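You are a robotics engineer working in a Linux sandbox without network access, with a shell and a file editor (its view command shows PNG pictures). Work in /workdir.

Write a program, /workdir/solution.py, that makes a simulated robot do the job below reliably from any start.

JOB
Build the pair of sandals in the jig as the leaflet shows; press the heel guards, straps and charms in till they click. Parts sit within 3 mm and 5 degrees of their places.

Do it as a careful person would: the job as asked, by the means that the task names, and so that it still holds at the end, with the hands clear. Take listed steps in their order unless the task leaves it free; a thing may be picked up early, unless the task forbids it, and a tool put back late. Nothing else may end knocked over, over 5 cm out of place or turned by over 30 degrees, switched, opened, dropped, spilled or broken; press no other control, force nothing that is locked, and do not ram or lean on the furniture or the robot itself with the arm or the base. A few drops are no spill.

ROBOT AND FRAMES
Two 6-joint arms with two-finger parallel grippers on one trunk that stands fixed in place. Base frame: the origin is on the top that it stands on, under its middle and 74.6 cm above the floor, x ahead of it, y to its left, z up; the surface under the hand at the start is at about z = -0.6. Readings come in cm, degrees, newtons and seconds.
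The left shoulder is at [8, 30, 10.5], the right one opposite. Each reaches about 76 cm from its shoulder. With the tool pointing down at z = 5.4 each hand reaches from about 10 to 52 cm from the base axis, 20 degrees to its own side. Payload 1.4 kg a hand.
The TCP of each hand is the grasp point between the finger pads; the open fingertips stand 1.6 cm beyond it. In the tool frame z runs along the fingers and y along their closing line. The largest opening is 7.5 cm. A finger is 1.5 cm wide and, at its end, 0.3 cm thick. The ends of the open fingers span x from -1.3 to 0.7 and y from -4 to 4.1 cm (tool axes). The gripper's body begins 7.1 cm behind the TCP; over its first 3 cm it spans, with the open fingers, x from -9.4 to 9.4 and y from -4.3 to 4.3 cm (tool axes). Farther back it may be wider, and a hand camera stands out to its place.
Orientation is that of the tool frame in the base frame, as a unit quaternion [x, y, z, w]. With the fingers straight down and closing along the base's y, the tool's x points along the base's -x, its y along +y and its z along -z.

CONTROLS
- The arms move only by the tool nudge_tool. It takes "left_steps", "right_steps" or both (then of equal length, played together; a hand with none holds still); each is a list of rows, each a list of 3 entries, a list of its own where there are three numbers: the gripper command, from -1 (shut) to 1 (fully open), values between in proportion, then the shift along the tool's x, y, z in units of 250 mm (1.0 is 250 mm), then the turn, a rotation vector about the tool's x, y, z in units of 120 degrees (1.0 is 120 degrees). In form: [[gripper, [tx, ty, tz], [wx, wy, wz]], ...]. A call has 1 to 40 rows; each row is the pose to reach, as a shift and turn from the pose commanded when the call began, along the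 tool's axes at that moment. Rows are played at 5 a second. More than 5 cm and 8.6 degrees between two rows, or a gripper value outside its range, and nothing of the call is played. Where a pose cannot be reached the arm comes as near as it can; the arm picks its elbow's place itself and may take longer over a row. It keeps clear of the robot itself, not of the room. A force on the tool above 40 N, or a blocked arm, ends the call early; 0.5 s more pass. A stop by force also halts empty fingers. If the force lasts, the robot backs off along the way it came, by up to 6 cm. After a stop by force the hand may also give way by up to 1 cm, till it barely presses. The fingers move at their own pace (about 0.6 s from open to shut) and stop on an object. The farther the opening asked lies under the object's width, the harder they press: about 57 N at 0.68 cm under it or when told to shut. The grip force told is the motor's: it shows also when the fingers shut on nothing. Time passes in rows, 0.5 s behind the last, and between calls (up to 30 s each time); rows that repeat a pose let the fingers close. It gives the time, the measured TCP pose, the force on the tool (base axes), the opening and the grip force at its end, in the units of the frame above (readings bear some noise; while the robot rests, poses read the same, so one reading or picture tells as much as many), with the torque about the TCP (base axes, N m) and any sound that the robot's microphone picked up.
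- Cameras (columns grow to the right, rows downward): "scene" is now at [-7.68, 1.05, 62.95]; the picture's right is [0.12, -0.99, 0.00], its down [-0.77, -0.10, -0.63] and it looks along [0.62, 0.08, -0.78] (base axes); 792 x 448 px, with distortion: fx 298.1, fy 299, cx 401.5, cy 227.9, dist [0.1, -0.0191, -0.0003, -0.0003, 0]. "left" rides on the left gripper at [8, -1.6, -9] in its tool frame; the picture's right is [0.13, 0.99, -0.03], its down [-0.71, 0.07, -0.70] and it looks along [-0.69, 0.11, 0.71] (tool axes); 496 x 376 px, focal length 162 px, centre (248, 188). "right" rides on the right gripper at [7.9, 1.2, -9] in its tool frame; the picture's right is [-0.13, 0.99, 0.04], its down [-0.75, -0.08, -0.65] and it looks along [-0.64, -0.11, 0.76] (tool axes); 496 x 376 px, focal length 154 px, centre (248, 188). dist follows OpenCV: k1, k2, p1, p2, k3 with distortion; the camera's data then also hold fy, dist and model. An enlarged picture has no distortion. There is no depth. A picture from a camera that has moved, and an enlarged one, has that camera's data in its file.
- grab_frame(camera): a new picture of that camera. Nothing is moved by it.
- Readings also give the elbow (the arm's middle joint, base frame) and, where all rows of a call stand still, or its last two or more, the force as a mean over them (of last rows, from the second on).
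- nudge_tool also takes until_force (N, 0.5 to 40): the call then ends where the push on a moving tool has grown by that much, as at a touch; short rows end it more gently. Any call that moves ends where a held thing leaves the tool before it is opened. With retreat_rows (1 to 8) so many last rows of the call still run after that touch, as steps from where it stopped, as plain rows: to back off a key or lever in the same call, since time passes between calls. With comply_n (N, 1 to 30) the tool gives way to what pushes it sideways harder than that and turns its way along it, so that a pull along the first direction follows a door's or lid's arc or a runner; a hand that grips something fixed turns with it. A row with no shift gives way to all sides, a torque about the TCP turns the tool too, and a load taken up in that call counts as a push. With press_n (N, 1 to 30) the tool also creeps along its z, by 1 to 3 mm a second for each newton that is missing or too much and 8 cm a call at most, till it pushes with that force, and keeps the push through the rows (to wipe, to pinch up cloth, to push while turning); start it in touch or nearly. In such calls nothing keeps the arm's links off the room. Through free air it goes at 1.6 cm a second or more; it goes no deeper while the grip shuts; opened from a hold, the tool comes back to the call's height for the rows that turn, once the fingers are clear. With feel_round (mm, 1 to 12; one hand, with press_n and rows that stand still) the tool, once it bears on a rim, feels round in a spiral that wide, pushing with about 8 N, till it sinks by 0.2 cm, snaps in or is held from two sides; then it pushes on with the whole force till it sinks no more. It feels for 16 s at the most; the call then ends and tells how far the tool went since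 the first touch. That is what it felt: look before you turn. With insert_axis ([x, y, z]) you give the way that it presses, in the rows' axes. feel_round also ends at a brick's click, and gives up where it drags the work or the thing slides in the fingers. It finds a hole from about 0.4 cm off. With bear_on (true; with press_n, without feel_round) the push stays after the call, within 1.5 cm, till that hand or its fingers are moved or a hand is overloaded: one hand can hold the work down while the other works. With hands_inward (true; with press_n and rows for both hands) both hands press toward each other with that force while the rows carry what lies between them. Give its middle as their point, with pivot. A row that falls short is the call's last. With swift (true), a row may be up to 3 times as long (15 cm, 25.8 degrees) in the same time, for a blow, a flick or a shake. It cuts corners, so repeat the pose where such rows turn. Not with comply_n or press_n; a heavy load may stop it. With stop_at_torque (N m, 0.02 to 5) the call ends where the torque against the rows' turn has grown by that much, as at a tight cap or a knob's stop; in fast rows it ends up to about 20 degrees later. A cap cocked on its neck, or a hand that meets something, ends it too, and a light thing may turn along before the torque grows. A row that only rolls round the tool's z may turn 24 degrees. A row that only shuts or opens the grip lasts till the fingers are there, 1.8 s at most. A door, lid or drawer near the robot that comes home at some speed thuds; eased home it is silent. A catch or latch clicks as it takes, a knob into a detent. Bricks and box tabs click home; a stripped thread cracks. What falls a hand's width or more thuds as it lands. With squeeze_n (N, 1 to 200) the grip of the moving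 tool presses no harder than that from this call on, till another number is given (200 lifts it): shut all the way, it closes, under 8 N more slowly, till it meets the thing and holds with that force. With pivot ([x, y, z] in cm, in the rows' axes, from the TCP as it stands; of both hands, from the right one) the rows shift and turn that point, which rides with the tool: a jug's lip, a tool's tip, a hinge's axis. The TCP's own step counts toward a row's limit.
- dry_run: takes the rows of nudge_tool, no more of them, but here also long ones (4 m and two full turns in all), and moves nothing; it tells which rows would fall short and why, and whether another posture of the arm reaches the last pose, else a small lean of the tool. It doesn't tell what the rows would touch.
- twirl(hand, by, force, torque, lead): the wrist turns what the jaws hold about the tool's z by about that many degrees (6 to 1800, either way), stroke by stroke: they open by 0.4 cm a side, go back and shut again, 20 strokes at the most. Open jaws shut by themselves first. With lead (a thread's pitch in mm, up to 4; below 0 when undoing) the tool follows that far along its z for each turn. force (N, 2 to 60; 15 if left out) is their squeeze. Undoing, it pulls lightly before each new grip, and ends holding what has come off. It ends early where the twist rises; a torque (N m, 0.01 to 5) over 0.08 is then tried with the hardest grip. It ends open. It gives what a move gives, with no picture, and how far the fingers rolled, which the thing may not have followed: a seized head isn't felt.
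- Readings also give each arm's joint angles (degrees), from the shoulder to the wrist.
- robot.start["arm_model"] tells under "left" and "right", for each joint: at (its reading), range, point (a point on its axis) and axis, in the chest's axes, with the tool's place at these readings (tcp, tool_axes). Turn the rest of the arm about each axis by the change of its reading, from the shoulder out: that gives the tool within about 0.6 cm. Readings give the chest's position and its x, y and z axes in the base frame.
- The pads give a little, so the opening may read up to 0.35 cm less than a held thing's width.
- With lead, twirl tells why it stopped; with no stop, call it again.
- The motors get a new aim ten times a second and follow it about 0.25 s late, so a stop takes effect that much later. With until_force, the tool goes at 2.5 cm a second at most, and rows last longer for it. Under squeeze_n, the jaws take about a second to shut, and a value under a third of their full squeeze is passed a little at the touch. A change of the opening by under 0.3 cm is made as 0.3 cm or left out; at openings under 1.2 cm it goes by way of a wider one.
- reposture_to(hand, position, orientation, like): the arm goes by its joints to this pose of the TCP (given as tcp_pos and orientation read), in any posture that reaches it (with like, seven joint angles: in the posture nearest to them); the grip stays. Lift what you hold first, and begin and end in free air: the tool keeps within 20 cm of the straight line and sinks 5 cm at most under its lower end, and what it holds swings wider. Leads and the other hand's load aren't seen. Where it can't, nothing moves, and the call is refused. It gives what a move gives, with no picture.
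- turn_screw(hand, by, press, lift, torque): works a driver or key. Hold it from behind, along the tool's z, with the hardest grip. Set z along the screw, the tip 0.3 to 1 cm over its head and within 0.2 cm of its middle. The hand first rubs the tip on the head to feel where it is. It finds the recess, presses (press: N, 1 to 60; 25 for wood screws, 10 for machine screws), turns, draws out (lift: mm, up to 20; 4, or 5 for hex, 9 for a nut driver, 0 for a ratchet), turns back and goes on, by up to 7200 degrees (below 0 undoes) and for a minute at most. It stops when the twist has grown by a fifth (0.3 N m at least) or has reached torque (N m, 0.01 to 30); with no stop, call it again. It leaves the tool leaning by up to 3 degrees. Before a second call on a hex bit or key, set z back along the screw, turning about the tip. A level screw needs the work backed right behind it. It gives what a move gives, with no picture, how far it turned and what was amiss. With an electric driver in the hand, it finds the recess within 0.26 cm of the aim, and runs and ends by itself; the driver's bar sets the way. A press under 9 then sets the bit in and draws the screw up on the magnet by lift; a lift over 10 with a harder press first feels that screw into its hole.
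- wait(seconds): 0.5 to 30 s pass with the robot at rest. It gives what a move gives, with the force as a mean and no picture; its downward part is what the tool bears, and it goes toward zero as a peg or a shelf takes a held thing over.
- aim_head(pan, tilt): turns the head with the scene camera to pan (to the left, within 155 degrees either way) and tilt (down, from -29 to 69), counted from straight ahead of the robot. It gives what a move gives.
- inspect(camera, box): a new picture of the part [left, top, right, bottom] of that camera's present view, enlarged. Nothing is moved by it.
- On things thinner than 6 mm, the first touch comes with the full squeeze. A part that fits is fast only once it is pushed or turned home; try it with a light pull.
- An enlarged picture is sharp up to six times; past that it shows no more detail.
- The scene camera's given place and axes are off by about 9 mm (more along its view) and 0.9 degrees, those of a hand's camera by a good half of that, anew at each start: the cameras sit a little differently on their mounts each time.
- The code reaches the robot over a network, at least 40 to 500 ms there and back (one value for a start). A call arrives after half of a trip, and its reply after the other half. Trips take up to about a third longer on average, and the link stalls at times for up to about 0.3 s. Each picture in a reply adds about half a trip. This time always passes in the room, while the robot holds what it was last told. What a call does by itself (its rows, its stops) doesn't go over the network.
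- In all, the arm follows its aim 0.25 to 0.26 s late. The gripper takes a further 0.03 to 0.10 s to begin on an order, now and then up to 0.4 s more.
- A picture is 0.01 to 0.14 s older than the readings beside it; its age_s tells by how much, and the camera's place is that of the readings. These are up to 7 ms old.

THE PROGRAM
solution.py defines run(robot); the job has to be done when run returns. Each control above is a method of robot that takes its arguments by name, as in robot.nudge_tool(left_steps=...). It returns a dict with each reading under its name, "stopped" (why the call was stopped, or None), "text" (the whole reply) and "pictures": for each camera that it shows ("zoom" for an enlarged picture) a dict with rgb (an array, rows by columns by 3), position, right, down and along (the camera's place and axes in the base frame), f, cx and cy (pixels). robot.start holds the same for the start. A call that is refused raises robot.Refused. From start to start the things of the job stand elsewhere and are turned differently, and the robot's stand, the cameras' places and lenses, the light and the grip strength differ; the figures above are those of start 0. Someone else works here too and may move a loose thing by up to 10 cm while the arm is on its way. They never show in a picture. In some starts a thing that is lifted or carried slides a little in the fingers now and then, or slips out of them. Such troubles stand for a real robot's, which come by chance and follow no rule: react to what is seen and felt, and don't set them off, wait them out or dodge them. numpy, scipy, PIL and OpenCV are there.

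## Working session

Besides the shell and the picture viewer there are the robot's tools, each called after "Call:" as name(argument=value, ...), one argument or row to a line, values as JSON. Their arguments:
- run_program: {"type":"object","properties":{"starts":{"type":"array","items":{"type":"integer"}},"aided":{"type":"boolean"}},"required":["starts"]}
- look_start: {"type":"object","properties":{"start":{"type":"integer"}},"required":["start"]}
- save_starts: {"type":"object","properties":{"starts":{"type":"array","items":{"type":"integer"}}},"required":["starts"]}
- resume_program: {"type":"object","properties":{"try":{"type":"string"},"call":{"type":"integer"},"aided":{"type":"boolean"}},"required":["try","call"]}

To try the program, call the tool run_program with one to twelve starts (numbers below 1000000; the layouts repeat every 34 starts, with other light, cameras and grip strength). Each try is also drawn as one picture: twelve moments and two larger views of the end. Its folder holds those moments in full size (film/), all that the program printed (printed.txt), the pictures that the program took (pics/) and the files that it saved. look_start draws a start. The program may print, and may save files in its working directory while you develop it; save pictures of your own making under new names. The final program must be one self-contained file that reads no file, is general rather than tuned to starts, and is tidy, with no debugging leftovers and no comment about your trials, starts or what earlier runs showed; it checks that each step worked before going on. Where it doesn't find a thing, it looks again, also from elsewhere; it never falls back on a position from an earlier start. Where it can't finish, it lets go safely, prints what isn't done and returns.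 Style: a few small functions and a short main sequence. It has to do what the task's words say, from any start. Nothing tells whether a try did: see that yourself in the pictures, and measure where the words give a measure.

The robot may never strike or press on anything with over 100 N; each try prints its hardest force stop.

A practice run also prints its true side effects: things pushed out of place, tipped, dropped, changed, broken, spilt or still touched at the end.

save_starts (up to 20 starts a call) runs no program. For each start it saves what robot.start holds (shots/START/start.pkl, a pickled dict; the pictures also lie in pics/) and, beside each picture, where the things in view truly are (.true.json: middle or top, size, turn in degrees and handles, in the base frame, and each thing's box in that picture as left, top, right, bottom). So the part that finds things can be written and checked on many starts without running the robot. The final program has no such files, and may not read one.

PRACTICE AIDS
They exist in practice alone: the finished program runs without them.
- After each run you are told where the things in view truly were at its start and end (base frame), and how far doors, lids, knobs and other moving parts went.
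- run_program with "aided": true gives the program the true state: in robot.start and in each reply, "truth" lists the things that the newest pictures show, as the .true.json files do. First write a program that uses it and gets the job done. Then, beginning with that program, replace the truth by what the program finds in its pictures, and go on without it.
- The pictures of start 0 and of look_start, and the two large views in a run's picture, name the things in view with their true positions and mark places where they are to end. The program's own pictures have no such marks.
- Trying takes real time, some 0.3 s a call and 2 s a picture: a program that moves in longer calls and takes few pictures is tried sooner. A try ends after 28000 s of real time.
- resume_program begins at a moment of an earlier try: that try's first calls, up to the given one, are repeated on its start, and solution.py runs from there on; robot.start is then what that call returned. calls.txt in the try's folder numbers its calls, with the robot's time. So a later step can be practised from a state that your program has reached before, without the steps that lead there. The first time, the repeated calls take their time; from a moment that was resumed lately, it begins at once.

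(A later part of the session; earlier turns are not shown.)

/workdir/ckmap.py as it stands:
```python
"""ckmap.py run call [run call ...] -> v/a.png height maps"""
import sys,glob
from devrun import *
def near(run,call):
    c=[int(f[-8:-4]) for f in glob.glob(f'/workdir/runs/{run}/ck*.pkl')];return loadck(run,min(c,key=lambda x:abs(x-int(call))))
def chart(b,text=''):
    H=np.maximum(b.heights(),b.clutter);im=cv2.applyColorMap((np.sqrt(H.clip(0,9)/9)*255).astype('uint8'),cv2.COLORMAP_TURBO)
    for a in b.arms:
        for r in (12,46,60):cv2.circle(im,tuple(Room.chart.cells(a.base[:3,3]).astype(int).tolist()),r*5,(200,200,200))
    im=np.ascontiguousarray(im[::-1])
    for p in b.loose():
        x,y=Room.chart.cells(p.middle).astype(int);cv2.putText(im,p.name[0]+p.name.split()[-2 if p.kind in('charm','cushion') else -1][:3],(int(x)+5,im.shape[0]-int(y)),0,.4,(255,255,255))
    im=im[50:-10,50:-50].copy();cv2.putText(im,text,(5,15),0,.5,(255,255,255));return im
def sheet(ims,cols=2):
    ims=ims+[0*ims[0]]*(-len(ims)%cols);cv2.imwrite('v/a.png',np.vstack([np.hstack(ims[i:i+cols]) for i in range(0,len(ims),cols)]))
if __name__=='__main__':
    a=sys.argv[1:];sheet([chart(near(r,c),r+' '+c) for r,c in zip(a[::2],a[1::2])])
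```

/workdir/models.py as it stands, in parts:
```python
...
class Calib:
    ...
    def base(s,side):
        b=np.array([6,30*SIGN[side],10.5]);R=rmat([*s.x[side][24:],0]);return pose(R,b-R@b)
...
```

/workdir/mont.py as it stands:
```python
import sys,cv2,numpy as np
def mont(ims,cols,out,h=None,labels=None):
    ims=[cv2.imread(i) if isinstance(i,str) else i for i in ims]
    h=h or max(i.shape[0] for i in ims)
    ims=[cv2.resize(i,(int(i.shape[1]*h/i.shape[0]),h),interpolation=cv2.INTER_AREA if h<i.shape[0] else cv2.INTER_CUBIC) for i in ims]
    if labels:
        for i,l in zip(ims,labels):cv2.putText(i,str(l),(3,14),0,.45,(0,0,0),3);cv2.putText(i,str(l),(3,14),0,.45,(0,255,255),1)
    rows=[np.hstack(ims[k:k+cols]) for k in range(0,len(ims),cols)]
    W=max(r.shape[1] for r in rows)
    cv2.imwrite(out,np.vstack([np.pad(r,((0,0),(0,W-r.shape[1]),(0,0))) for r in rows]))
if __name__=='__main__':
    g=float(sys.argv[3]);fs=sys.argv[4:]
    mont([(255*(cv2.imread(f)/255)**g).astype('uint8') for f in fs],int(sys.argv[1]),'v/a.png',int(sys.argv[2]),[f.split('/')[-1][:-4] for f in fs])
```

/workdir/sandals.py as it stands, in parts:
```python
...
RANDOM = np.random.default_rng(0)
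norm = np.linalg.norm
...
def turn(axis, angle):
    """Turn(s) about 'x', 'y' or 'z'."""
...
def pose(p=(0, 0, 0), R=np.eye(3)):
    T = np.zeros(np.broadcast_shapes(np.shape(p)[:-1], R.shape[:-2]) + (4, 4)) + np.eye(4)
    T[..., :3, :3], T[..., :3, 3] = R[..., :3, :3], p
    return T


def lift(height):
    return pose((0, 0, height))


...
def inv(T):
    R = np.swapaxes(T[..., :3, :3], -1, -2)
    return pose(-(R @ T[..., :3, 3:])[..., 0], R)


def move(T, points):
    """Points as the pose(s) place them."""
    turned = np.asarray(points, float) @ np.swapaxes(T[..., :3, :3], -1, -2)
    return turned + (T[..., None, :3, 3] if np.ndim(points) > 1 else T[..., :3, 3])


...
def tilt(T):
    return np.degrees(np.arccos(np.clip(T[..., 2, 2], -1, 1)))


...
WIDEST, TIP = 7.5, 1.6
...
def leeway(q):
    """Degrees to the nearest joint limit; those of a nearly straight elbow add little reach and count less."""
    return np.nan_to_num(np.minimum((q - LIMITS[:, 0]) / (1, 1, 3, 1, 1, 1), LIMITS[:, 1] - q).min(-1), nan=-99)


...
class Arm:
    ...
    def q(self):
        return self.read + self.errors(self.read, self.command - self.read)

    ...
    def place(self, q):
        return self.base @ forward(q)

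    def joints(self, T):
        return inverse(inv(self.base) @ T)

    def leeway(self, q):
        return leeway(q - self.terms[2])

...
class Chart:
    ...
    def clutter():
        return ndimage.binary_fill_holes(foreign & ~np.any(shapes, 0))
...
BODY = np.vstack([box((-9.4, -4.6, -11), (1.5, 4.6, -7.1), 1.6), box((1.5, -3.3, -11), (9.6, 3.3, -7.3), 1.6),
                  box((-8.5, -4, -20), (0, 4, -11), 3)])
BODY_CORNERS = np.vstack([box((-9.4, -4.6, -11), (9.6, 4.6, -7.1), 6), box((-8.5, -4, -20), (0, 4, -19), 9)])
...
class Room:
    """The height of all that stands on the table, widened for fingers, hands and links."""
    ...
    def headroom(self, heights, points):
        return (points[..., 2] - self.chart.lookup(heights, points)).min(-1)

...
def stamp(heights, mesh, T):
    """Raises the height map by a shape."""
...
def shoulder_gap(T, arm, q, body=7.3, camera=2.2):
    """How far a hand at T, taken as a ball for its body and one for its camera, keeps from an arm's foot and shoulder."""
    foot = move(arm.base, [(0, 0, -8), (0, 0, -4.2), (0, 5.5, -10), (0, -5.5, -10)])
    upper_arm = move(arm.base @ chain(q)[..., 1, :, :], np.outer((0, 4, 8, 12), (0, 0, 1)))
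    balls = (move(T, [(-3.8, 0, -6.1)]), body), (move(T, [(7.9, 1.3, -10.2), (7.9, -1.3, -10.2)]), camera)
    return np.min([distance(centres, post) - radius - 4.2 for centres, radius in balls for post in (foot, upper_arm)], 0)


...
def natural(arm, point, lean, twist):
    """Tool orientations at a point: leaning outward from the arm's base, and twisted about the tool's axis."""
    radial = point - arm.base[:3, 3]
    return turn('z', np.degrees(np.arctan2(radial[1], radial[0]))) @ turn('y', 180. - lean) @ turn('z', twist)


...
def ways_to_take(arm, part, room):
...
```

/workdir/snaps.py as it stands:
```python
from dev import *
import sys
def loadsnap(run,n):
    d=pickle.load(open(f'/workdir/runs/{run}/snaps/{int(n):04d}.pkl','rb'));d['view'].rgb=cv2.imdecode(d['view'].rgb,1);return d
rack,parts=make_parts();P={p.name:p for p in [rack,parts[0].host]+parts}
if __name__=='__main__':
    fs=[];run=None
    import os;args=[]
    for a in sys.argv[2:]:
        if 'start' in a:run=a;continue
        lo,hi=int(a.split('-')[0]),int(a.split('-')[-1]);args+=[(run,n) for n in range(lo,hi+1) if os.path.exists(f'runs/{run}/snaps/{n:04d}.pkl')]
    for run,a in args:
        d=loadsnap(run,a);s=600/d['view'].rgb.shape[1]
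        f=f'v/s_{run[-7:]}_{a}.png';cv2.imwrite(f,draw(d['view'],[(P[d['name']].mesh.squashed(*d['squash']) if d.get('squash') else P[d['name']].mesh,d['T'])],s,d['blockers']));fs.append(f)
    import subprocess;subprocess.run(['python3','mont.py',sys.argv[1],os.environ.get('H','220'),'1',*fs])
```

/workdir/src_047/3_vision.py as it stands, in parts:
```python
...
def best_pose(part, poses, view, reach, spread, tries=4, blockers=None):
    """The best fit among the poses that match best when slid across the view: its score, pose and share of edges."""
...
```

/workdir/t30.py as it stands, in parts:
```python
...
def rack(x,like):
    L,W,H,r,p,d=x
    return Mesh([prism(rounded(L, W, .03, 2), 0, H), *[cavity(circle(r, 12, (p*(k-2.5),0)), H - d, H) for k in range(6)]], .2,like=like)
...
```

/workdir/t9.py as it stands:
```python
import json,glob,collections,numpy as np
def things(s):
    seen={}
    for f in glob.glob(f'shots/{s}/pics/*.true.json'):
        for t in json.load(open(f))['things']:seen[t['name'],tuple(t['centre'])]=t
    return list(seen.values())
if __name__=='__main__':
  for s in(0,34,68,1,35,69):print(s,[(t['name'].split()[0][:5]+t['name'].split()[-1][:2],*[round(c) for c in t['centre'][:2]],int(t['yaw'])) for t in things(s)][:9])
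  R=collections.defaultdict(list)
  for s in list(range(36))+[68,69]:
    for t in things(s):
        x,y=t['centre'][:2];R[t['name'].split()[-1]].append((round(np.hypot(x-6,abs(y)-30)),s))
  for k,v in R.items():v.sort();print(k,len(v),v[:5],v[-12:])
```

```bash
cd /workdir; for x in "110 1095 1116" "110 1172 1191" "110 1278 1297" "110 1445 1463" "83 1343 1363" "84 930 950"; do set -- $x; echo "--- $1"; W=125 ./L 048_start$1 "felt\|STOP\|TROUBLE\| rec " | awk -v a=$2 -v b=$3 '$1>=a&&$1<b'| sed 's/; the comm.*//; s/orange guard/og/; s/teal guard/tg/'; done; H=200 python3 snaps.py 6 048_start110 1115 1190 1219 1253 1296 1462 048_start83 1362 1425 1490 1553 1668 048_start84 949
```

```text
--- 110
1095 rec og .9 [.12 .08 -.08 .16 -.05 5.77] tilt .17 low -.09
1095 direct og left 1.9 sole [-5. -5.63] tilt .0 .0 tool .0 .0 pad [1.28 1.4] w 4.89 5.99
1098 refit og .91 [.1 -. -.02 .36 .62 .33]
1102 gripped og width 4.72 of 4.89 force .9 [.02 -.04 -. -.01 -. -.08]
1104 refit og .82 [-.09 .11 -.16 .05 -.17 -.35]
1104 put og left sole .01 lean .0 grasp off [.12 -.03 -.17 -.08 -.16 -.13]
1107 refit og .76 [-.01 -. -.06 -.98 .15 .06]
1108 refit left sole .5 [-.02 -.03 -.05 .07 -.14 .23]
1114 refit og .23 [-.01 -.11 -.07 3.13 -1.3 .43]
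1115 refit og .32 [-.01 -1.83 -.42 -44.18 -.43 -3.06]
1115 put og None .01 lean .0 grasp off [. . . -. -. -.]
--- 110
1173 TEXT stopped in row 3 (left hand): the held thing left the tool
1175 gripped og width 4.75 of 4.89 force 1.5 [.03 .02 .04 .04 -.05 .02]
1177 refit og .76 [-.07 .07 -.18 .23 -.12 .7]
1177 put og left sole .03 lean .0 grasp off [.11 -.03 -.06 -.49 .24 .76]
1180 refit og .74 [-.02 .02 -.11 -1.42 .03 .62]
1181 refit left sole .49 [-.05 -.02 -.05 .09 -.07 .4]
1189 refit og .32 [-.02 -.24 -.02 -5.66 -.56 1.64]
1190 refit og .46 [.15 -2.34 -.13 -65.66 -8.44 12.47]
1190 put og None .02 lean .0 grasp off [. . . -. -. -.]
--- 110
1280 refit og .27 [-.07 -.28 -.1 -3.18 1.45 -1.41]
1281 refit og .54 [.17 -2.6 .13 -67.26 -9.75 9.53]
1281 depth -2.12 [.36 -1.17 1.89 -36.36 -6.47 11.87]
1285 refit og .58 [-.01 -.24 -.1 -10.21 -.64 4.53]
1286 refit og .88 [-.22 -1.09 -.65 -41.02 -2.94 21.92]
1287 refit left sole .48 [-.04 -.16 -.02 .19 .02 .65]
1295 refit og .26 [.09 .15 -.03 1.97 6.29 -.31]
1296 refit og .42 [-.71 -.97 -.52 -35.07 28.56 4.21]
--- 110
1445 refit left sole .63 [.04 .02 -.02 -.19 .27 .79]
1446 refit og .66 [.03 -.03 .06 -.71 .23 -.17]
1446 misfit og .05 .09 .17 clicked True
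1446 == tg real 2014 cpu 253
1448 rec tg 1.04 [-.09 .07 -.16 1.1 4.35 -.75] tilt 89.98 low -.18
1449 rec left round 1.0 [.07 -.03 .11 1.42 -3.73 .15] tilt 3.9 low -.08
1449 aside tg left 23.38 None [19.14 -13.27] tilt 90.0 90.0 tool 8.95 8.95 pad [-.06 1.71] w 4.89 5.99
1452 refit tg .75 [.05 -.04 -.1 .15 2.17 -.08]
1457 TEXT stopped in row 3 (left hand): the held thing left the tool
1459 gripped tg width 4.62 of 4.89 force .0 [-.09 -.04 .01 . .06 .27]
1461 refit tg .19 [-.03 -.17 .05 2.21 .05 -3.99]
1462 refit tg .43 [-.04 -.3 -.66 -27.33 -.43 .31]
--- 83
1347 refit tg .21 [-.09 .12 .09 1.5 -2.93 2.84]
1348 refit tg .68 [-.15 -2.25 .01 -65.48 7.7 -21.58]
1348 depth -1.63 [-.09 -1.02 1.47 -35.24 1.5 -21.97]
1352 refit tg .63 [. -.02 -.02 -.72 -.49 .15]
1353 refit right sole .17 [-.04 .06 .14 -.69 -.41 -.31]
1361 refit tg .36 [.03 -.09 .11 -7.31 .99 1.08]
1362 refit tg .33 [.17 -.23 -.2 -20.15 -9.46 4.04]
--- 84
930 rec og .86 [.09 .02 .16 .35 -.5 .31] tilt .61 low .14
930 direct og right 1.77 sole [-5. -5.63] tilt .0 .0 tool .0 .0 pad [1.28 1.4] w 4.89 5.99
933 refit og .92 [-.03 .02 .13 .37 .11 -.29]
937 gripped og width 4.72 of 4.89 force 1.0 [.07 -.04 .01 .02 -. -.26]
939 refit og .85 [-.04 .02 -.1 -.07 .06 .94]
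939 put og left sole .0 lean .0 grasp off [.03 . -.12 .06 .07 1.01]
942 refit og .77 [-.01 -.08 .08 .21 -.17 .07]
943 refit left sole .41 [-.04 -.29 .11 .98 -.15 .41]
948 refit og .59 [.02 .06 .14 1.5 -.65 .47]
949 refit og .44 [.02 -.92 -.55 -32.13 2.22 2.81]
949 put og None .01 lean .0 grasp off [. . . . -. -.]
```

View /workdir/v/a.png

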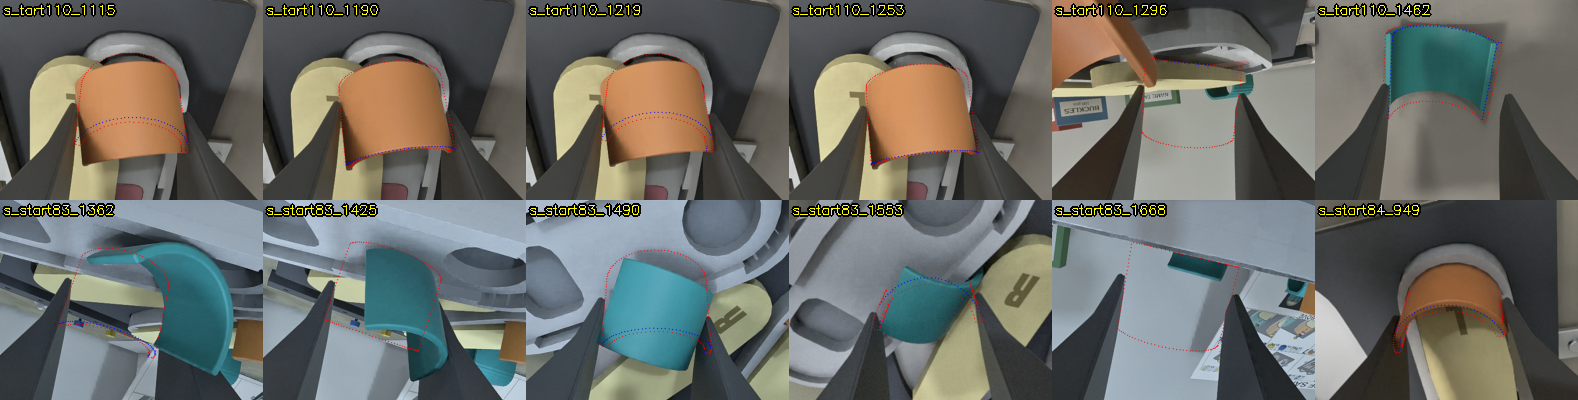

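```bash
cd /workdir; W=125 ./L 048_start84 "XX" | awk '$1>=715&&$1<915' | grep "misfit\|depth\|direct\|gripped\| put"; for r in 110 111 112 113 114 115 82 83 85; do W=125 ./L 048_start$r "XX" | grep "misfit.*footbed" | awk '{printf "%s/%s/%s ",$5,$6,$7}'; echo; done;  W=110 ./L 048_start111 XX | awk '$1>=100&&$1<325' | grep " rec \|TROU" | cut -c1-40 | tr '\n' ';'; echo;  W=110 ./L 048_start115 XX | awk '$1>=95&&$1<130' | grep " rec \|TROU\|look" | cut -c1-70 | tr '\n' ';'; grep "options.*cloud" runs/048_start11[15]/log.txt | head -4;  python3 mont.py 2 400 1 runs/048_start111/plan00[0-3]*.png runs/048_start115/plan00[0-3]*.png; cp v/a.png v/b.png; H=200 python3 snaps.py 6 048_start84 735-756 900-912;  python3 - <<'E'
import cv2,numpy as np
a,b=cv2.imread('/workdir/v/a.png'),cv2.imread('/workdir/v/b.png');a=cv2.resize(a,None,fx=b.shape[1]/a.shape[1],fy=b.shape[1]/a.shape[1],interpolation=cv2.INTER_AREA);cv2.imwrite('/workdir/v/a.png',np.vstack([a[:,:b.shape[1]],b[:,:a.shape[1]]]))
E
```

```text
721 direct left footbed left 3.61 sole [-5. .] tilt .0 .0 tool .0 .0 pad [.25 1.59] w 4.9 6.0
727 gripped left footbed width 4.49 of 4.9 force 6.4 [.07 -.04 -. .01 .01 -.15]
729 put left footbed left sole inf lean .0 grasp off [.03 -.11 .12 -4.36 -1.22 .35]
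738 depth .47 [.04 .09 -.47 .08 -.03 -.12]
743 misfit left footbed .41 .54 4.01 clicked False
753 misfit left footbed .29 .4 2.95 clicked False
765 misfit left footbed .27 .37 2.79 clicked False
783 misfit left footbed .21 .52 3.58 clicked False
793 misfit left footbed .3 .54 2.36 clicked False
804 misfit left footbed .22 .62 2.51 clicked False
821 misfit left footbed .27 .51 1.72 clicked False
832 misfit left footbed .21 .6 2.11 clicked False
843 misfit left footbed .31 .64 1.92 clicked False
858 misfit left footbed .17 .6 1.62 clicked False
872 misfit left footbed .3 .64 1.49 clicked False
882 misfit left footbed .19 .48 .56 clicked False
897 misfit left footbed .27 .65 1.14 clicked False
908 misfit left footbed .08 -.03 .01 clicked False
.15/.42/.52 .04/.29/.87 .06/.36/.23 .07/.02/.6 
.05/.12/.0 .1/.05/.28 
.08/.09/.08 
.09/.16/.31 .07/.05/.15 
.06/.09/.41 .04/.12/.19 
.11/.04/.0 .02/.01/.52 
.03/.06/.25 .06/.01/.4 
.02/.11/.41 .11/.28/5.23 .99/2.06/3.82 
.05/.16/.18 .08/.59/.26 .33/.18/2.67 .18/-.29/.39 
110 rec left footbed .86 [.18 .06 .23 1.;111 rec purple flower .85 [.38 .08 -.03 ;113 rec white cloud .36 [.84 .11 -.85 11;115 rec white cloud .41 [1.64 .36 -.89 8;117 rec white cloud .16 [-.23 -.37 -.91 ;117 TROUBLE white cloud the white cloud ;197 rec white cloud .36 [.35 1.11 .78 17;199 rec white cloud .26 [.2 .51 -.38 -8.;202 rec white cloud .16 [.14 .49 .07 43.;202 TROUBLE white cloud the white cloud ;319 rec white cloud .38 [-.06 .2 -.17 3.;322 rec white cloud .57 [-.04 .12 -.24 -;324 rec blue ball .93 [.09 .51 -.71 -.11;
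102 look_over [. . .] ['teal guard'];104 look_over [. . .] ['teal guard'];108 look_over [-13.31 -16.24 .85] [];108 TROUBLE teal guard the teal guard is not where it was seen;112 look_over [. . .] ['teal guard'];116 look_over [-13.31 -16.24 .85] [];116 TROUBLE teal guard the teal guard is not where it was seen;120 look_over [. . .] ['teal guard'];124 look_over [-13.31 -16.24 .85] ['teal guard'];127 look_over [58.69 -16.05 .65] ['teal guard'];runs/048_start111/log.txt:25 9s options white cloud charm [[]]
runs/048_start111/log.txt:102 165s options white cloud charm [[]]
runs/048_start111/log.txt:104 176s options white cloud charm [[0.5]]
runs/048_start111/log.txt:119 211s options white cloud charm [[]]
```

View /workdir/v/a.png

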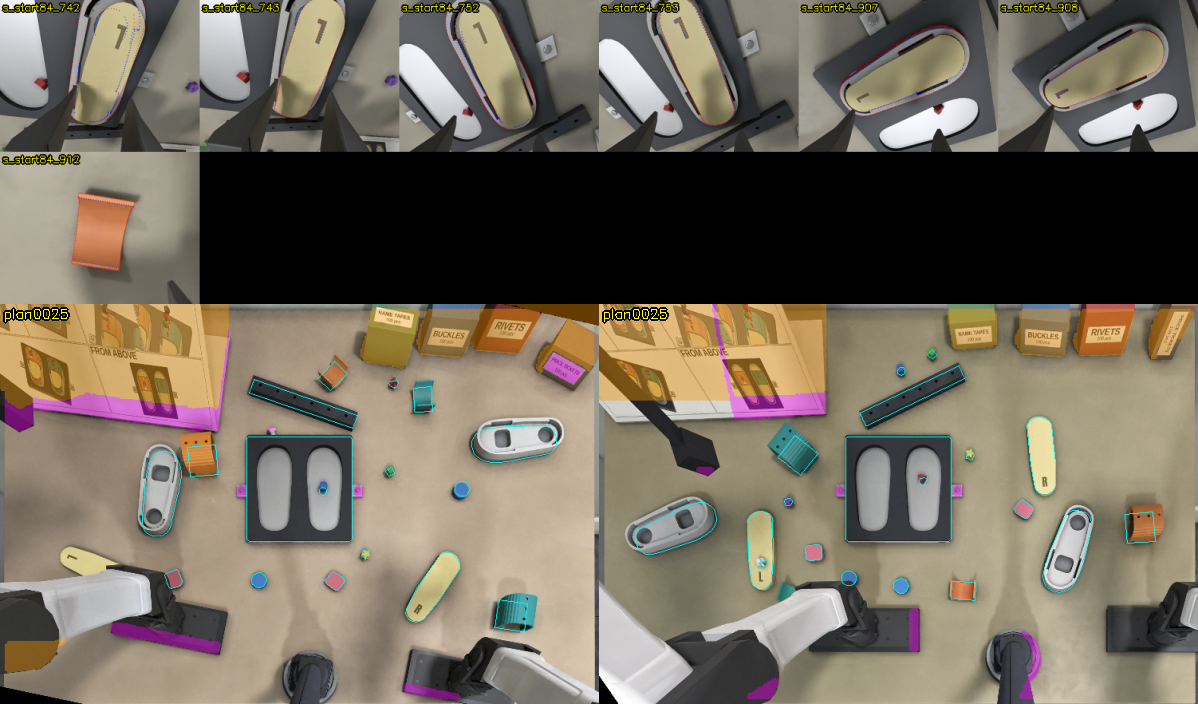

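```bash
cd /workdir; export OPENBLAS_NUM_THREADS=1; for s in 110 111 112 113 114 115; do cp runs/048_start$s/layout.pkl layouts/$((s-102)).pkl; done; for s in 82 83 84 85; do cp runs/048_start$s/layout.pkl layouts/$((s-68)).pkl; done
cat > t53.py <<'E'
from ckmap import *
import sandals
sandals.log=lambda *a:None
np.set_printoptions(precision=1,suppress=True,linewidth=200)
for run,call,name in [('048_start110',222,'left round cushion'),('048_start111',570,'right square cushion'),('048_start115',815,'right round cushion'),('048_start113',440,'teal heel guard'),('048_start82',795,'orange heel guard'),('048_start114',220,'left round cushion')]:
    b=near(run,call);p=[x for x in b.parts if x.name==name][0];b.clutter[:330]=0
    print(run,name,p.middle,[ (norm((p.middle-a.base[:3,3])[:2]).round(1)) for a in b.arms])
    for label,room in [('real',b.room(p)),('bare',Room(np.maximum(b.ground,b.clutter))),('rack',None)]:
        if room is None:
            h=np.maximum(b.ground,b.clutter);stamp(h,b.rack.mesh,b.rack.T);room=Room(h)
        for a in b.arms:
            g=ways_to_take(a,p,room);print('  ',label,a.side,len(g.pose),np.unique((180-tilt(p.T@g.pose)).round()) if len(g.pose) else '',end=';')
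    print()
E
python3 t53.py; cat kin.py
```

```text
048_start110 left round cushion [-11.9 -25.3  -0. ] [np.float64(9.8), np.float64(62.9)]
   real left 0 ;   real right 0 ;   bare left 0 ;   bare right 0 ;   rack left 0 ;   rack right 0 ;
048_start111 right square cushion [-25.2 -18.    0.3] [np.float64(8.2), np.float64(61.2)]
   real left 0 ;   real right 0 ;   bare left 0 ;   bare right 0 ;   rack left 0 ;   rack right 0 ;
048_start115 right round cushion [ -9.9 -17.9   0.1] [np.float64(11.9), np.float64(63.4)]
   real left 9 [17. 23. 25. 31. 37.];   real right 0 ;   bare left 9 [17. 23. 25. 31. 37.];   bare right 0 ;   rack left 9 [17. 23. 25. 31. 37.];   rack right 0 ;
048_start113 teal heel guard [ 8.8 22.7  1.1] [np.float64(63.5), np.float64(64.7)]
   real left 0 ;   real right 0 ;   bare left 0 ;   bare right 0 ;   rack left 0 ;   rack right 0 ;
048_start82 orange heel guard [11.4 22.3  1.2] [np.float64(70.6), np.float64(57.1)]
   real left 0 ;   real right 32 [36. 42.];   bare left 0 ;   bare right 42 [36. 40. 42. 46.];   rack left 0 ;   rack right 42 [36. 40. 42. 46.];
048_start114 left round cushion [ 1.4 26.  -0.1] [np.float64(62.7), np.float64(63.3)]
   real left 0 ;   real right 0 ;   bare left 0 ;   bare right 0 ;   rack left 0 ;   rack right 0 ;
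"""offline kinematic run of the whole planner: python3 kin.py layouts... [-v]"""
from dev import *
import sys,sandals,os
from t9 import things
S=sandals;LOG=[]
S.log=lambda *a:LOG.append(' '.join(str(round(float(x),1) if isinstance(x,(float,np.floating)) else x) for x in a))
S.print=lambda *a:0
def play(s,c,**k):s.read=s.command=np.array(c[-1]);s.clicked=True;s.width=s.opening if not s.load else s.width
def grip(s,o,q=200):s.opening=o;s.width=o or sys._getframe(1).f_locals.get('plan',Move(*[0]*6)).width
def sync(s):s.command=s.read
Arm.play,Arm.grip,Arm.synchronise=play,grip,sync
S.refit=lambda b,a,t,sp,guess=None,*r,**k:(t.T if guess is None else guess[0],1.)
def recognise(b,a,p):
    if not in_its_host(p):
        r=np.concatenate(p.symmetry[:,:3,:3]@np.transpose(p.rests),1).T@p.T[:3,:3].T;m=pose(p.middle);p.T=m@righted(r[r[:,2].argmin()])@inv(m)@p.T
    b.confirm(p,p.T);return True
S.recognise=recognise
S.feel_beside=lambda *a:np.inf
def slide(b,p,f=S.slide):
    if f(b,p):c=pose(p.middle);p.T=c@turn('z',RANDOM.uniform(-25,25)*(p.mesh.size<5))@inv(c)@p.T;return True
S.slide=slide
def td(s,T,level):return level
Arm.touch_down=td
def find(s,p):raise Trouble('LOST '+p.name)
Bench.find=find
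class Stuck(Exception):pass
def adv(b,p,f=S.advance):
    t=[l for l in LOG if 'TROUBLE' in l]
    if len(t)>2:raise Stuck
    f(b,p)
S.advance=adv
def install(b,p):persist(b,S.advance,p,lambda:p.placed)
def layout(n):
    f='/tmp/layout%d.pkl'%n
    real=sorted(glob.glob('/workdir/layouts/%d.pkl'%n))
    if real and all(T is not None for T in pickle.load(open(real[0],'rb'))[1].values()):return pickle.load(open(real[0],'rb'))
    if os.path.exists(f):return pickle.load(open(f,'rb'))
    rack,parts=make_parts();r='runs/018_start%d'%n;R=np.random.default_rng(n)
    if os.path.exists(r):stand=[d for d in load(r) if d['tag']=='whole'][0]['stand'];F,U=pickle.load(open(r+'/found.pkl','rb'))
    else:
        pic=FakeRobot(n).start['pictures']['scene'];T,sc=find_jig(View(pic,camera_pose(pic)));stand=inv(T)
        U=((Room.chart.points()[...,1]>25)*10).astype('f');F={'rack':pose((0,14.5,0))}
    tr=things(n);z0=min(t['foot_top_z'][0] for t in tr);H=bare_table(stand);stamp(H,rack.mesh,F['rack'])
    for p in sorted(parts,key=lambda p:-p.mesh.size):
        key=[k for k in p.name.split() if not(p.kind=='cushion' and k in('left','right'))];m=[t for t in tr if all(k in t['name'] for k in key)]
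        if F.get(p.name) is None:
            if m:t=m[0];tr.remove(t);at=move(stand,t['centre']);yaw=t['yaw']+heading(stand);rest=min(p.rests,key=lambda d:abs(tilt(righted(d))-t['tilt'])+d[1])
            else:
                free=ndimage.distance_transform_edt(H==0)*.2
                while 1:
                    at=move(stand,(R.uniform(12,50),R.uniform(-45,45),0))
                    if Room.chart.lookup(free,at)>1.5 and at[1]<20:break
                yaw=R.uniform(0,360);rest=p.rests[R.integers(len(p.rests))]
            T=pose(at)@turn('z',yaw)@righted(rest)@pose(-p.mesh.middle);pts=move(T,p.mesh.points)
            F[p.name]=lift(-pts[:,2].min()+(Room.chart.lookup(H,pts).max() if p.kind=='charm' else 0))@T
        stamp(H,p.mesh,F[p.name])
    pickle.dump((stand,F,U),open(f,'wb'));return stand,F,U
def bench(n):
    stand,F,U=layout(n);b=Bench.__new__(Bench);b.stand=stand;b.arms=fake_arms(n,stand);b.rack,b.parts=make_parts();b.jig=b.parts[0].host;b.ground=bare_table(stand);b.clutter=U.astype('f');b.active=b.arms[1]
    for a in b.arms:a.home=a.q
    for p in [b.rack]+b.parts:p.T=F[p.name]
    for p in sorted([b.rack]+b.parts,key=lambda p:-p.mesh.size):p.T=b.at_rest(p,p.T)
    return b
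if __name__=='__main__':
    for n in [int(a) for a in sys.argv[1:] if a[0]!='-']:
        b=bench(n);t0=time.time();out=[];total=0
        only=[int(a[2:]) for a in sys.argv if a[:2]=='-p']
        for i,p in enumerate(b.parts):
            if only and i not in only:p.T=p.seats[0];p.placed=True;continue
            LOG.clear()
            try:install(b,p)
            except (Trouble,Stuck) as e:
                out.append('FAIL %s: %s'%(p.name,{l.split(p.name,1)[1][1:].replace(p.name,'it') for l in LOG if 'TROUBLE' in l}));p.T=p.seats[0];p.placed=True
                for a in b.arms:a.load=None
            else:out+=list({'(%s)'%l[8:] for l in LOG if 'TROUBLE' in l})
            k=sum(l.startswith(' shove') for l in LOG);out+=['[%d shove %s]'%(k,p.name)]*(k>0)
            total+=sum(l.startswith((' aside',' direct',' shove')) for l in LOG)
            if '-v' in sys.argv:print('\n'.join(l for l in LOG if l.startswith((' aside',' direct',' shove','TROUBLE'))))
        print(n,'%.0fs'%(time.time()-t0),total,'moves',' '.join(out).replace(' charm','').replace(' heel','').replace(' cushion','').replace('no hand gets at the','nohand'),flush=True)
```

```bash
cd /workdir; export OPENBLAS_NUM_THREADS=1; cat > t54.py <<'E'
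from ckmap import *
import sandals
np.set_printoptions(precision=1,suppress=True,linewidth=200)
b=near('048_start110',222);a=b.arms[0];room=Room(b.ground);b.arms[1].home=np.array([-50,-30,79,75,0,0.])
def terms(arm,q):
    T,read=arm.place(q),q-arm.terms[2];hand=move(T,BODY_CORNERS)
    plate = norm((abs(move(inv(arm.base @ lift(-10.5)), hand)) - (4.5, 11, 1.5)).clip(0), axis=-1).min(-1)
    return np.array([arm.leeway(q),plate-1.5,shoulder_gap(T, arm, q, 6.4, -9),shoulder_gap(T, arm, q, -9, 3.4), shoulder_gap(arm.place(read), arm, read,7.3,-9),shoulder_gap(arm.place(read), arm, read,-9),room.headroom(room.wide,move(T,BODY))]).T
print(a.terms[2])
for r in 8.5,10:
  for lean in -24,-30,-36,-42:
    pt=move(a.base,(r,0,-10.5))*(1,1,0)+(0,0,.15);T=pose(pt)@natural(a,pt,lean,0)@lift(-TIP);q=a.joints(np.array([T,lift(1.8)@T]));print(r,lean,q[0],terms(a,q).min(0))
for r in 5,6,7,8,9,10,11:
    pt=move(a.base,(r,0,-10.5))*(1,1,0)+(0,0,.3)
    aside, lean, twist = RANDOM.uniform((-90, -55, -120), (90, 0, 120), (6000, 3)).T
    T=pose(pt)@turn('z',aside)@natural(a,pt,lean,twist)@lift(-TIP);q=a.joints(np.array([T,lift(1.8)@T]))
    m=np.nan_to_num(terms(a,q),nan=-99).min(1);ok=(m>[3,.7,.7,.7,.7,.7,.25]).all(1);flat=abs(T[:,2,1])<.08
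    print(r,ok.sum(),(ok&flat).sum(),np.c_[aside,lean,twist,T[:,2,1]][ok][:3].tolist().__len__() and np.c_[aside,lean,twist,T[:,2,1]][ok][:3].round(1).tolist())
E
python3 t54.py
```

```text
[-0.   0.2  0.4 -0.3 -1.6 -2. ]
8.5 -24 [ -0.2   3.3 138.8  62.9  -0.1  -0.1] [19.9  7.4  3.1 -3.3  2.2 -2.1  4.3]
8.5 -30 [ -0.2  10.4 135.5  65.1  -0.1  -0.1] [17.9  7.8  3.8 -2.3  3.  -1.1  3. ]
8.5 -36 [ -0.2  17.2 132.3  67.5  -0.1  -0.1] [15.7  8.3  4.4 -1.6  3.6 -0.4  1.7]
8.5 -42 [ -0.1  23.8 129.   70.1  -0.1  -0.1] [13.4  8.7  5.1 -1.1  4.3  0.1  0.3]
10 -24 [ -0.2   6.4 135.4  63.1  -0.1  -0.1] [19.8  8.   4.5 -2.   3.7 -0.8  4.3]
10 -30 [ -0.1  13.2 131.9  65.8  -0.1  -0.1] [17.3  8.6  5.2 -1.1  4.4  0.1  3. ]
10 -36 [ -0.1  19.8 128.5  68.7  -0.1  -0.1] [14.7  9.2  5.9 -0.6  5.1  0.6  0.7]
10 -42 [ -0.1  26.2 125.1  71.6  -0.1  -0.1] [12.   9.7  6.5 -0.   5.7  1.2 -0.7]
5 0 0 0
6 34 0 [[47.4, -47.4, 72.3, -0.7], [7.2, -44.6, 60.9, -0.6], [-31.3, -50.3, -80.7, 0.8]]
7 190 0 [[9.1, -40.3, 65.4, -0.6], [3.0, -47.3, 78.9, -0.7], [21.1, -48.5, -68.5, 0.7]]
8 425 0 [[-18.0, -51.9, -101.8, 0.8], [-1.0, -46.7, 73.4, -0.7], [-12.2, -49.9, -88.8, 0.8]]
9 719 0 [[47.5, -28.3, 87.8, -0.5], [-31.9, -50.6, -83.3, 0.8], [25.5, -41.0, 57.6, -0.6]]
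10 1076 1 [[29.2, -17.3, -29.1, 0.1], [43.8, -51.3, 98.3, -0.8], [21.2, -39.1, -90.7, 0.6]]
11 1530 57 [[-62.2, -36.6, -98.8, 0.6], [-8.9, -29.7, 99.0, -0.5], [69.0, -21.6, -3.7, 0.0]]
```

```bash
cd /workdir; H=200 python3 snaps.py 6 048_start111 104 113 115 197 319 322; sed -n '/^def tint/,$p' src/3_vision.py; grep -n "^def \|^class " src/3_vision.py src/1_geometry.py | sed 's/.*:def //; s/:$//' | tr '\n' ' '
```

```text
def tint(balanced, colour):
    """How much each pixel looks like this colour, from 0 to 1."""
    hue, tolerance, least, most = COLOURS[colour]
    c = chroma(balanced)
    off = np.degrees(np.angle(c * np.exp(-1j * np.radians(hue)).astype('F')))
    inside = np.minimum(abs(c) - least, most - abs(c)) / .1 + .5
    level = balanced.max(-1)
    bright = {'white': level - .45, 'dark': np.minimum(.62 - level, 9 * level)}.get(colour, level - .08) / .15
    return (np.exp(-(off / tolerance) ** 4) * inside.clip(0, 1) * bright.clip(0, 1)).astype('f')


def evidence(image, white, colour, border):
    """Maps of how well an outline (16 directions) or a crease (8) would lie on each pixel."""
    image = cv2.GaussianBlur(image.astype('f'), (0, 0), .6)
    field, shade = edge_field(image), tint(image / white.astype('f'), colour)
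    ways = np.exp(2j * np.pi * np.arange(16) / 16).astype('F')
    creases = [abs(field) * ((field / (abs(field) + 1e-6) / way ** 2).real.clip(0, 1)) ** 2 for way in ways[:8]]
    outlines = []
    for k, way in enumerate(ways):
        inside, outside = (ndimage.shift(shade, (step * way.imag, step * way.real), order=1) for step in (1.8, -1.8))
        outlines.append(creases[k % 8] + inside * (1 - outside) - .6)
    maps = [cv2.GaussianBlur(m.astype('f'), (0, 0), .8) for m in outlines + [.6 * (c - .2) for c in creases]]
    return np.pad(maps, ((0, 0), (border, border), (border, border)))


def search(mesh, poses, view, reach, colour, blockers=None, detail=50):
    """Slides each pose across the view, by up to `reach` cm, to where it matches best: scores and poses."""
    depth = move(inv(view.T), move(poses[0], mesh.middle))[2]
    scale = min(1., detail * depth / (mesh.size * view.focal[0]))
    per_cm = scale * view.focal[0] / depth
    r = int(reach * per_cm) + 1
    small = cv2.resize(view.rgb, None, fx=scale, fy=scale, interpolation=cv2.INTER_AREA)
    windows = np.lib.stride_tricks.sliding_window_view(evidence(small, view.white, colour, r + 1), (2 * r + 1,) * 2, (1, 2))
    scores, slid = [], []
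    for T in poses:
        found = edges(mesh, T, view, blockers)
        x, y = ((found.pixels + .5) * scale + .5).round().astype(int).T
        way = np.round(np.arctan2(*found.normals.T[::-1]) * 8 / np.pi).astype(int)
        rays = np.c_[(found.pixels + 2 * found.normals / scale - view.centre) / view.focal, np.ones(len(x))]
        rim = found.outline & ~hidden(999 * rays, move(inv(view.T) @ T, mesh.tri))
        total = np.tensordot(found.weight.astype('f'), windows[np.where(rim, way % 16, 16 + way % 8), y, x], 1)
        dy, dx = np.unravel_index(total.argmax(), total.shape)
        scores.append(total.max() * mesh.step / (3 * mesh.size))
        slid.append(pose(view.T[:3, :2] @ (dx - r, dy - r) / per_cm) @ T)
    return np.array(scores), np.array(slid)


def best_pose(part, poses, view, reach, spread, tries=4, blockers=None):
    """The best fit among the poses that match best when slid across the view: its score, pose and share of edges."""
    scores, slid = search(part.mesh, poses, view, reach, part.colour, blockers)
    pixel = part.mesh.size * view.focal[0] / norm(slid[0, :3, 3] - view.T[:3, 3]) / 50
    scales = np.maximum(1, np.array([1.5, 1, .6, .3]) * pixel)
    fits = [fit(part.mesh, slid[i], [view], spread, blockers, scales) for i in np.argsort(-scores)[:tries]]
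    fitted = np.array([T for T, _ in fits])
    scores = (search(part.mesh, fitted, view, 0, part.colour, blockers)[0] + [share for _, share in fits]) / 2
    return scores.max(), *fits[scores.argmax()]
camera_pose(picture) src/3_vision.py:10:class View zoom_box(view, point, size, least) hidden(points, triangles) edges(mesh, T, view, blockers=None) scan(view, found, scale) match_edges(mesh, T, view, found, offsets, strengths, width) fit(mesh, guess, views, spread, blockers=None, scales=(4, 2, 1, 1), axes=np.eye(3), start=None) edge_field(image) chroma(balanced) tint(balanced, colour) evidence(image, white, colour, border) search(mesh, poses, view, reach, colour, blockers=None, detail=50) best_pose(part, poses, view, reach, spread, tries=4, blockers=None) src/1_geometry.py:25:class Trouble(Exception) turn(axis, angle) pose(p=(0, 0, 0), R=np.eye(3)) lift(height) spin(vector) angles(T) inv(T) move(T, points) gap(A, B) nudged(T, step) unit(v) tilt(T) righted(down) heading(T) arc(radius, first, last, count, centre=(0, 0)) circle(radius, count=20, centre=(0, 0)) rounded(width, length, radius, count=4) smooth(outline, count) grow(outline, by) mirror(outline) ring(outline, z) skin(*rings) loft(*rings) prism(outline, bottom, top) cavity(outline, bottom, top) src/1_geometry.py:157:class Mesh 
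```

View /workdir/v/a.png

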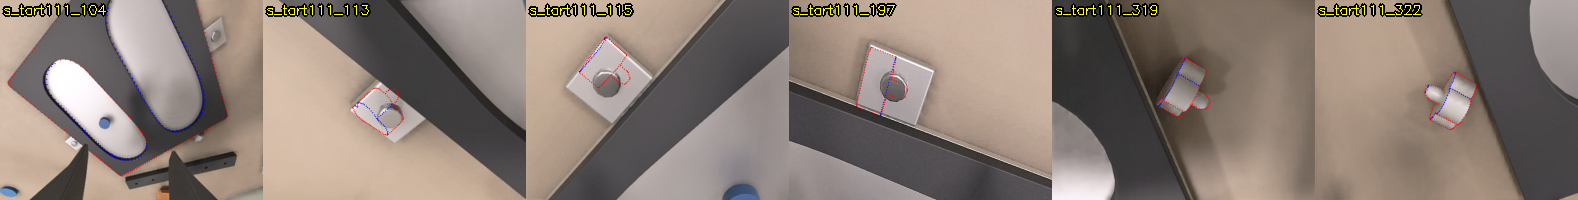

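```bash
cd /workdir; export OPENBLAS_NUM_THREADS=1; sed -n '/^def scan/,/^def fit/p; /^def edge_field/,/^def tint/p' src/3_vision.py; cat > t55.py <<'E'
from snaps import *
import re,glob,sandals
for f in sorted(glob.glob('runs/04[678]*/log.txt')):
    run=f.split('/')[1];k=0
    for l in open(f):
        if 'recognise white cloud' in l and (k<1 or '111' in run and k<9):
            k+=1;n=int(l.split()[0])
            try:d=loadsnap(run,n)
            except:continue
            if d['name']!='white cloud charm':continue
            p=P[d['name']];out=[];rgb=d['view'].rgb
            for gain in 1,2,3:
                v=copy.copy(d['view']);v.blurs={};m=np.median(rgb,(0,1));g=rgb.mean(-1,keepdims=True);v.rgb=(rgb+(g-m.mean())*(gain-1)).clip(0,255).astype('uint8')
                s,T,sh=best_pose(p,d['T'][None],v,.2,(1,1,1,8,8,15),1);out.append('%.2f/%.2f'%(2*s-sh,sh))
            print(run[-3:],n,*out,end=' | ')
E
python3 t55.py | sed 's/0\././g'
```

```text
def scan(view, found, scale):
    """Offsets (pixels) and strengths of the picture's edges across each sample."""
    steps = np.arange(-9, 10) * scale
    across, along = found.normals[:, None, None], found.normals[:, None, None, ::-1] * (1, -1)
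    grid = found.pixels[:, None, None] + across * steps[:, None, None] + along * scale * np.linspace([-3], [3], 5)
    colours = cv2.remap(view.blurred(scale), grid.astype('f').reshape(len(grid), -1, 2), None, cv2.INTER_LINEAR,
                        borderMode=cv2.BORDER_REPLICATE).reshape(len(grid), -1, 5, 3).mean(2)
    change = colours[:, 2:] - colours[:, :-2]
    contrast = np.sqrt((change.mean(2) ** 2 + 3 * change.var(2)) / (colours[:, 1:-1].mean(2) + 15))
    a, b, c = contrast[:, :-2], contrast[:, 1:-1], contrast[:, 2:]
    peak = (b > a) & (b >= c)
    offsets = steps[2:-2] + scale * peak * (c - a) / np.maximum(2 * (2 * b - a - c), 1e-6)
    return offsets, peak * b * b / (b * b + .08 + .3 / scale ** 2)


def match_edges(mesh, T, view, found, offsets, strengths, width):
    """For each sample: how its pixel follows the pose, the miss to its likeliest edge, and that edge's worth."""
    points = move(T, mesh.points[found.index])
    seen = move(inv(view.T), points)
    pixels, normals = view.pixels(seen), found.normals
    misses = offsets - ((pixels - found.pixels) * normals).sum(1)[:, None]
    worths = strengths * np.exp(-.5 * (misses / width) ** 2)
    best = np.arange(len(points)), worths.argmax(1)
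    slope = np.c_[normals * view.focal, -(normals * (pixels - view.centre)).sum(1)] / seen[:, 2:] @ view.T[:3, :3].T
    slopes = np.c_[slope, np.radians(np.cross(points - T[:3, 3], slope))]
    return np.c_[slopes, misses[best], worths[best], found.weight]


def fit(mesh, guess, views, spread, blockers=None, scales=(4, 2, 1, 1), axes=np.eye(3), start=None):
def edge_field(image):
    """Each pixel's edge strength (0 to 1) and the doubled angle of its gradient, as a complex number."""
    image = image.astype('f')
    grey = image.mean(2, keepdims=True)
    image = grey + 1.7 * (image - grey)
    slope = (cv2.Sobel(image, -1, 1, 0) + 1j * cv2.Sobel(image, -1, 0, 1)) / 4
    field = (slope * slope).mean(2) / (grey[..., 0] + 15)
    return field / (abs(field) + 1)


# Hue (degrees), its tolerance and the range of saturation, after white balance
COLOURS = {'blue': (-153, 20, .3, 9), 'pink': (-15, 16, .25, .8), 'cream': (53, 14, .27, .62), 'orange': (32, 13, .5, 9),
           'teal': (178, 18, .3, 9), 'yellow': (53, 12, .58, 9), 'green': (105, 28, .3, 9), 'red': (4, 19, .5, 9),
           'purple': (-88, 25, .22, 9), 'white': (0, 999, -1, .09), 'dark': (0, 999, -1, .25)}


def chroma(balanced):
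    """Colour as a complex number: its angle is the hue, its length the saturation."""
    red, green, blue = np.moveaxis(np.log(balanced + .03), -1, 0)
    return red - (green + blue) / 2 + .866j * (green - blue)


def tint(balanced, colour):
t70 77 .42/.70 .75/.74 .85/.76 | t71 83 .60/.54 .60/.76 .68/.62 | t74 83 .69/.76 .66/.80 .61/.80 | t75 84 .55/.80 .64/.80 .69/.81 | t76 79 .73/.72 .76/.75 .65/.76 | t77 96 .31/.32 .38/.36 .40/.39 | t79 79 .49/.69 .48/.60 .32/.58 | t80 82 .41/.67 .46/.68 .46/.56 | t81 88 .51/.57 .55/.64 .47/.57 | 110 100 .59/.73 .72/.75 .70/.65 | 111 113 .36/.34 .39/.34 .28/.31 | 111 115 .26/.31 .19/.55 .36/.37 | 111 117 -.02/.24 -.08/.18 -.11/.18 | 111 197 .27/.44 .33/.55 .31/.40 | 111 199 .22/.34 .24/.43 .22/.49 | 111 202 -.05/.24 -.07/.27 -.11/.26 | 111 319 .24/.43 .39/.50 .38/.54 | 111 322 .44/.65 .60/.58 .68/.52 | 112 346 .68/.72 .69/.72 .62/.67 | 113 101 .57/.70 .60/.76 .61/.70 | 114 106 .51/.67 .54/.68 .46/.50 | 115 368 .56/.72 .57/.73 .59/.75 | t82 104 .78/.71 .77/.67 .70/.54 | t83 105 .70/.72 .42/.75 .29/.69 | t84 105 .53/.77 .62/.81 .67/.83 | t85 104 .55/.71 .59/.76 .60/.73 | 
```

```bash
cd /workdir; for x in "110 497" "110 1005" "84 677" "115 1079" "111 444"; do set -- $x; grep "^$2 .*STOP" runs/048_start$1/log.txt | sed 's/.*measured one//; s/  */ /g'; done; for r in 110 111 112 113 114 115 82 83 84 85; do grep "gripped.*footbed" runs/048_start$r/log.txt | awk '{printf "%s:%s/%s ",$1,$7,$11}'; echo; done; H=200 python3 snaps.py 6 048_start110 496 1004 1010 048_start84 676 682 048_start115 1078
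```

```text
 [-13.1 26.81 85.99 65.49 1.81 -2.8 ] [-13.21 28.13 84.66 66.2 2.17 -2.72]
 [-7.39 23.28 83.19 66.21 1.69 2.89] [-27.06 32.93 77.55 69.19 1.94 -16.71]
 [-36.01 18.76 84.16 63.09 -2.2 -19.12] [-40.01 31.57 79.74 65.06 -1.9 -32.84]
 [ 65.51 18.91 103.13 56.34 9.8 68.7 ] [ 65.81 19.47 102.8 56.78 10.25 69.16]
 [29.44 39.92 64.09 74.58 -1.71 11.69] [ 50.82 50.37 53.17 73.06 -14.13 99. ]
494:4.22/9.8 985:4.29/8.0 1002:4.36/7.0 1020:4.29/9.2 
779:4.46/6.5 794:4.45/6.7 820:4.46/6.2 
1111:4.32/8.0 1129:4.3/8.0 
331:4.48/6.1 357:4.48/6.6 
421:4.29/9.6 464:4.37/7.1 
1063:4.3/10.7 1076:4.28/11.2 1091:4.26/11.2 1116:4.37/8.2 
643:4.24/10.6 658:4.32/8.2 675:4.32/7.8 690:4.32/7.4 706:4.24/10.0 746:4.32/7.8 773:4.24/10.0 
728:4.28/10.2 752:4.28/10.0 812:4.28/10.2 860:4.28/10.1 928:4.28/10.3 957:4.28/10.6 1024:4.43/6.3 
659:4.47/7.0 674:4.45/6.7 727:4.49/6.4 
765:4.44/7.1 790:4.44/6.4 
```

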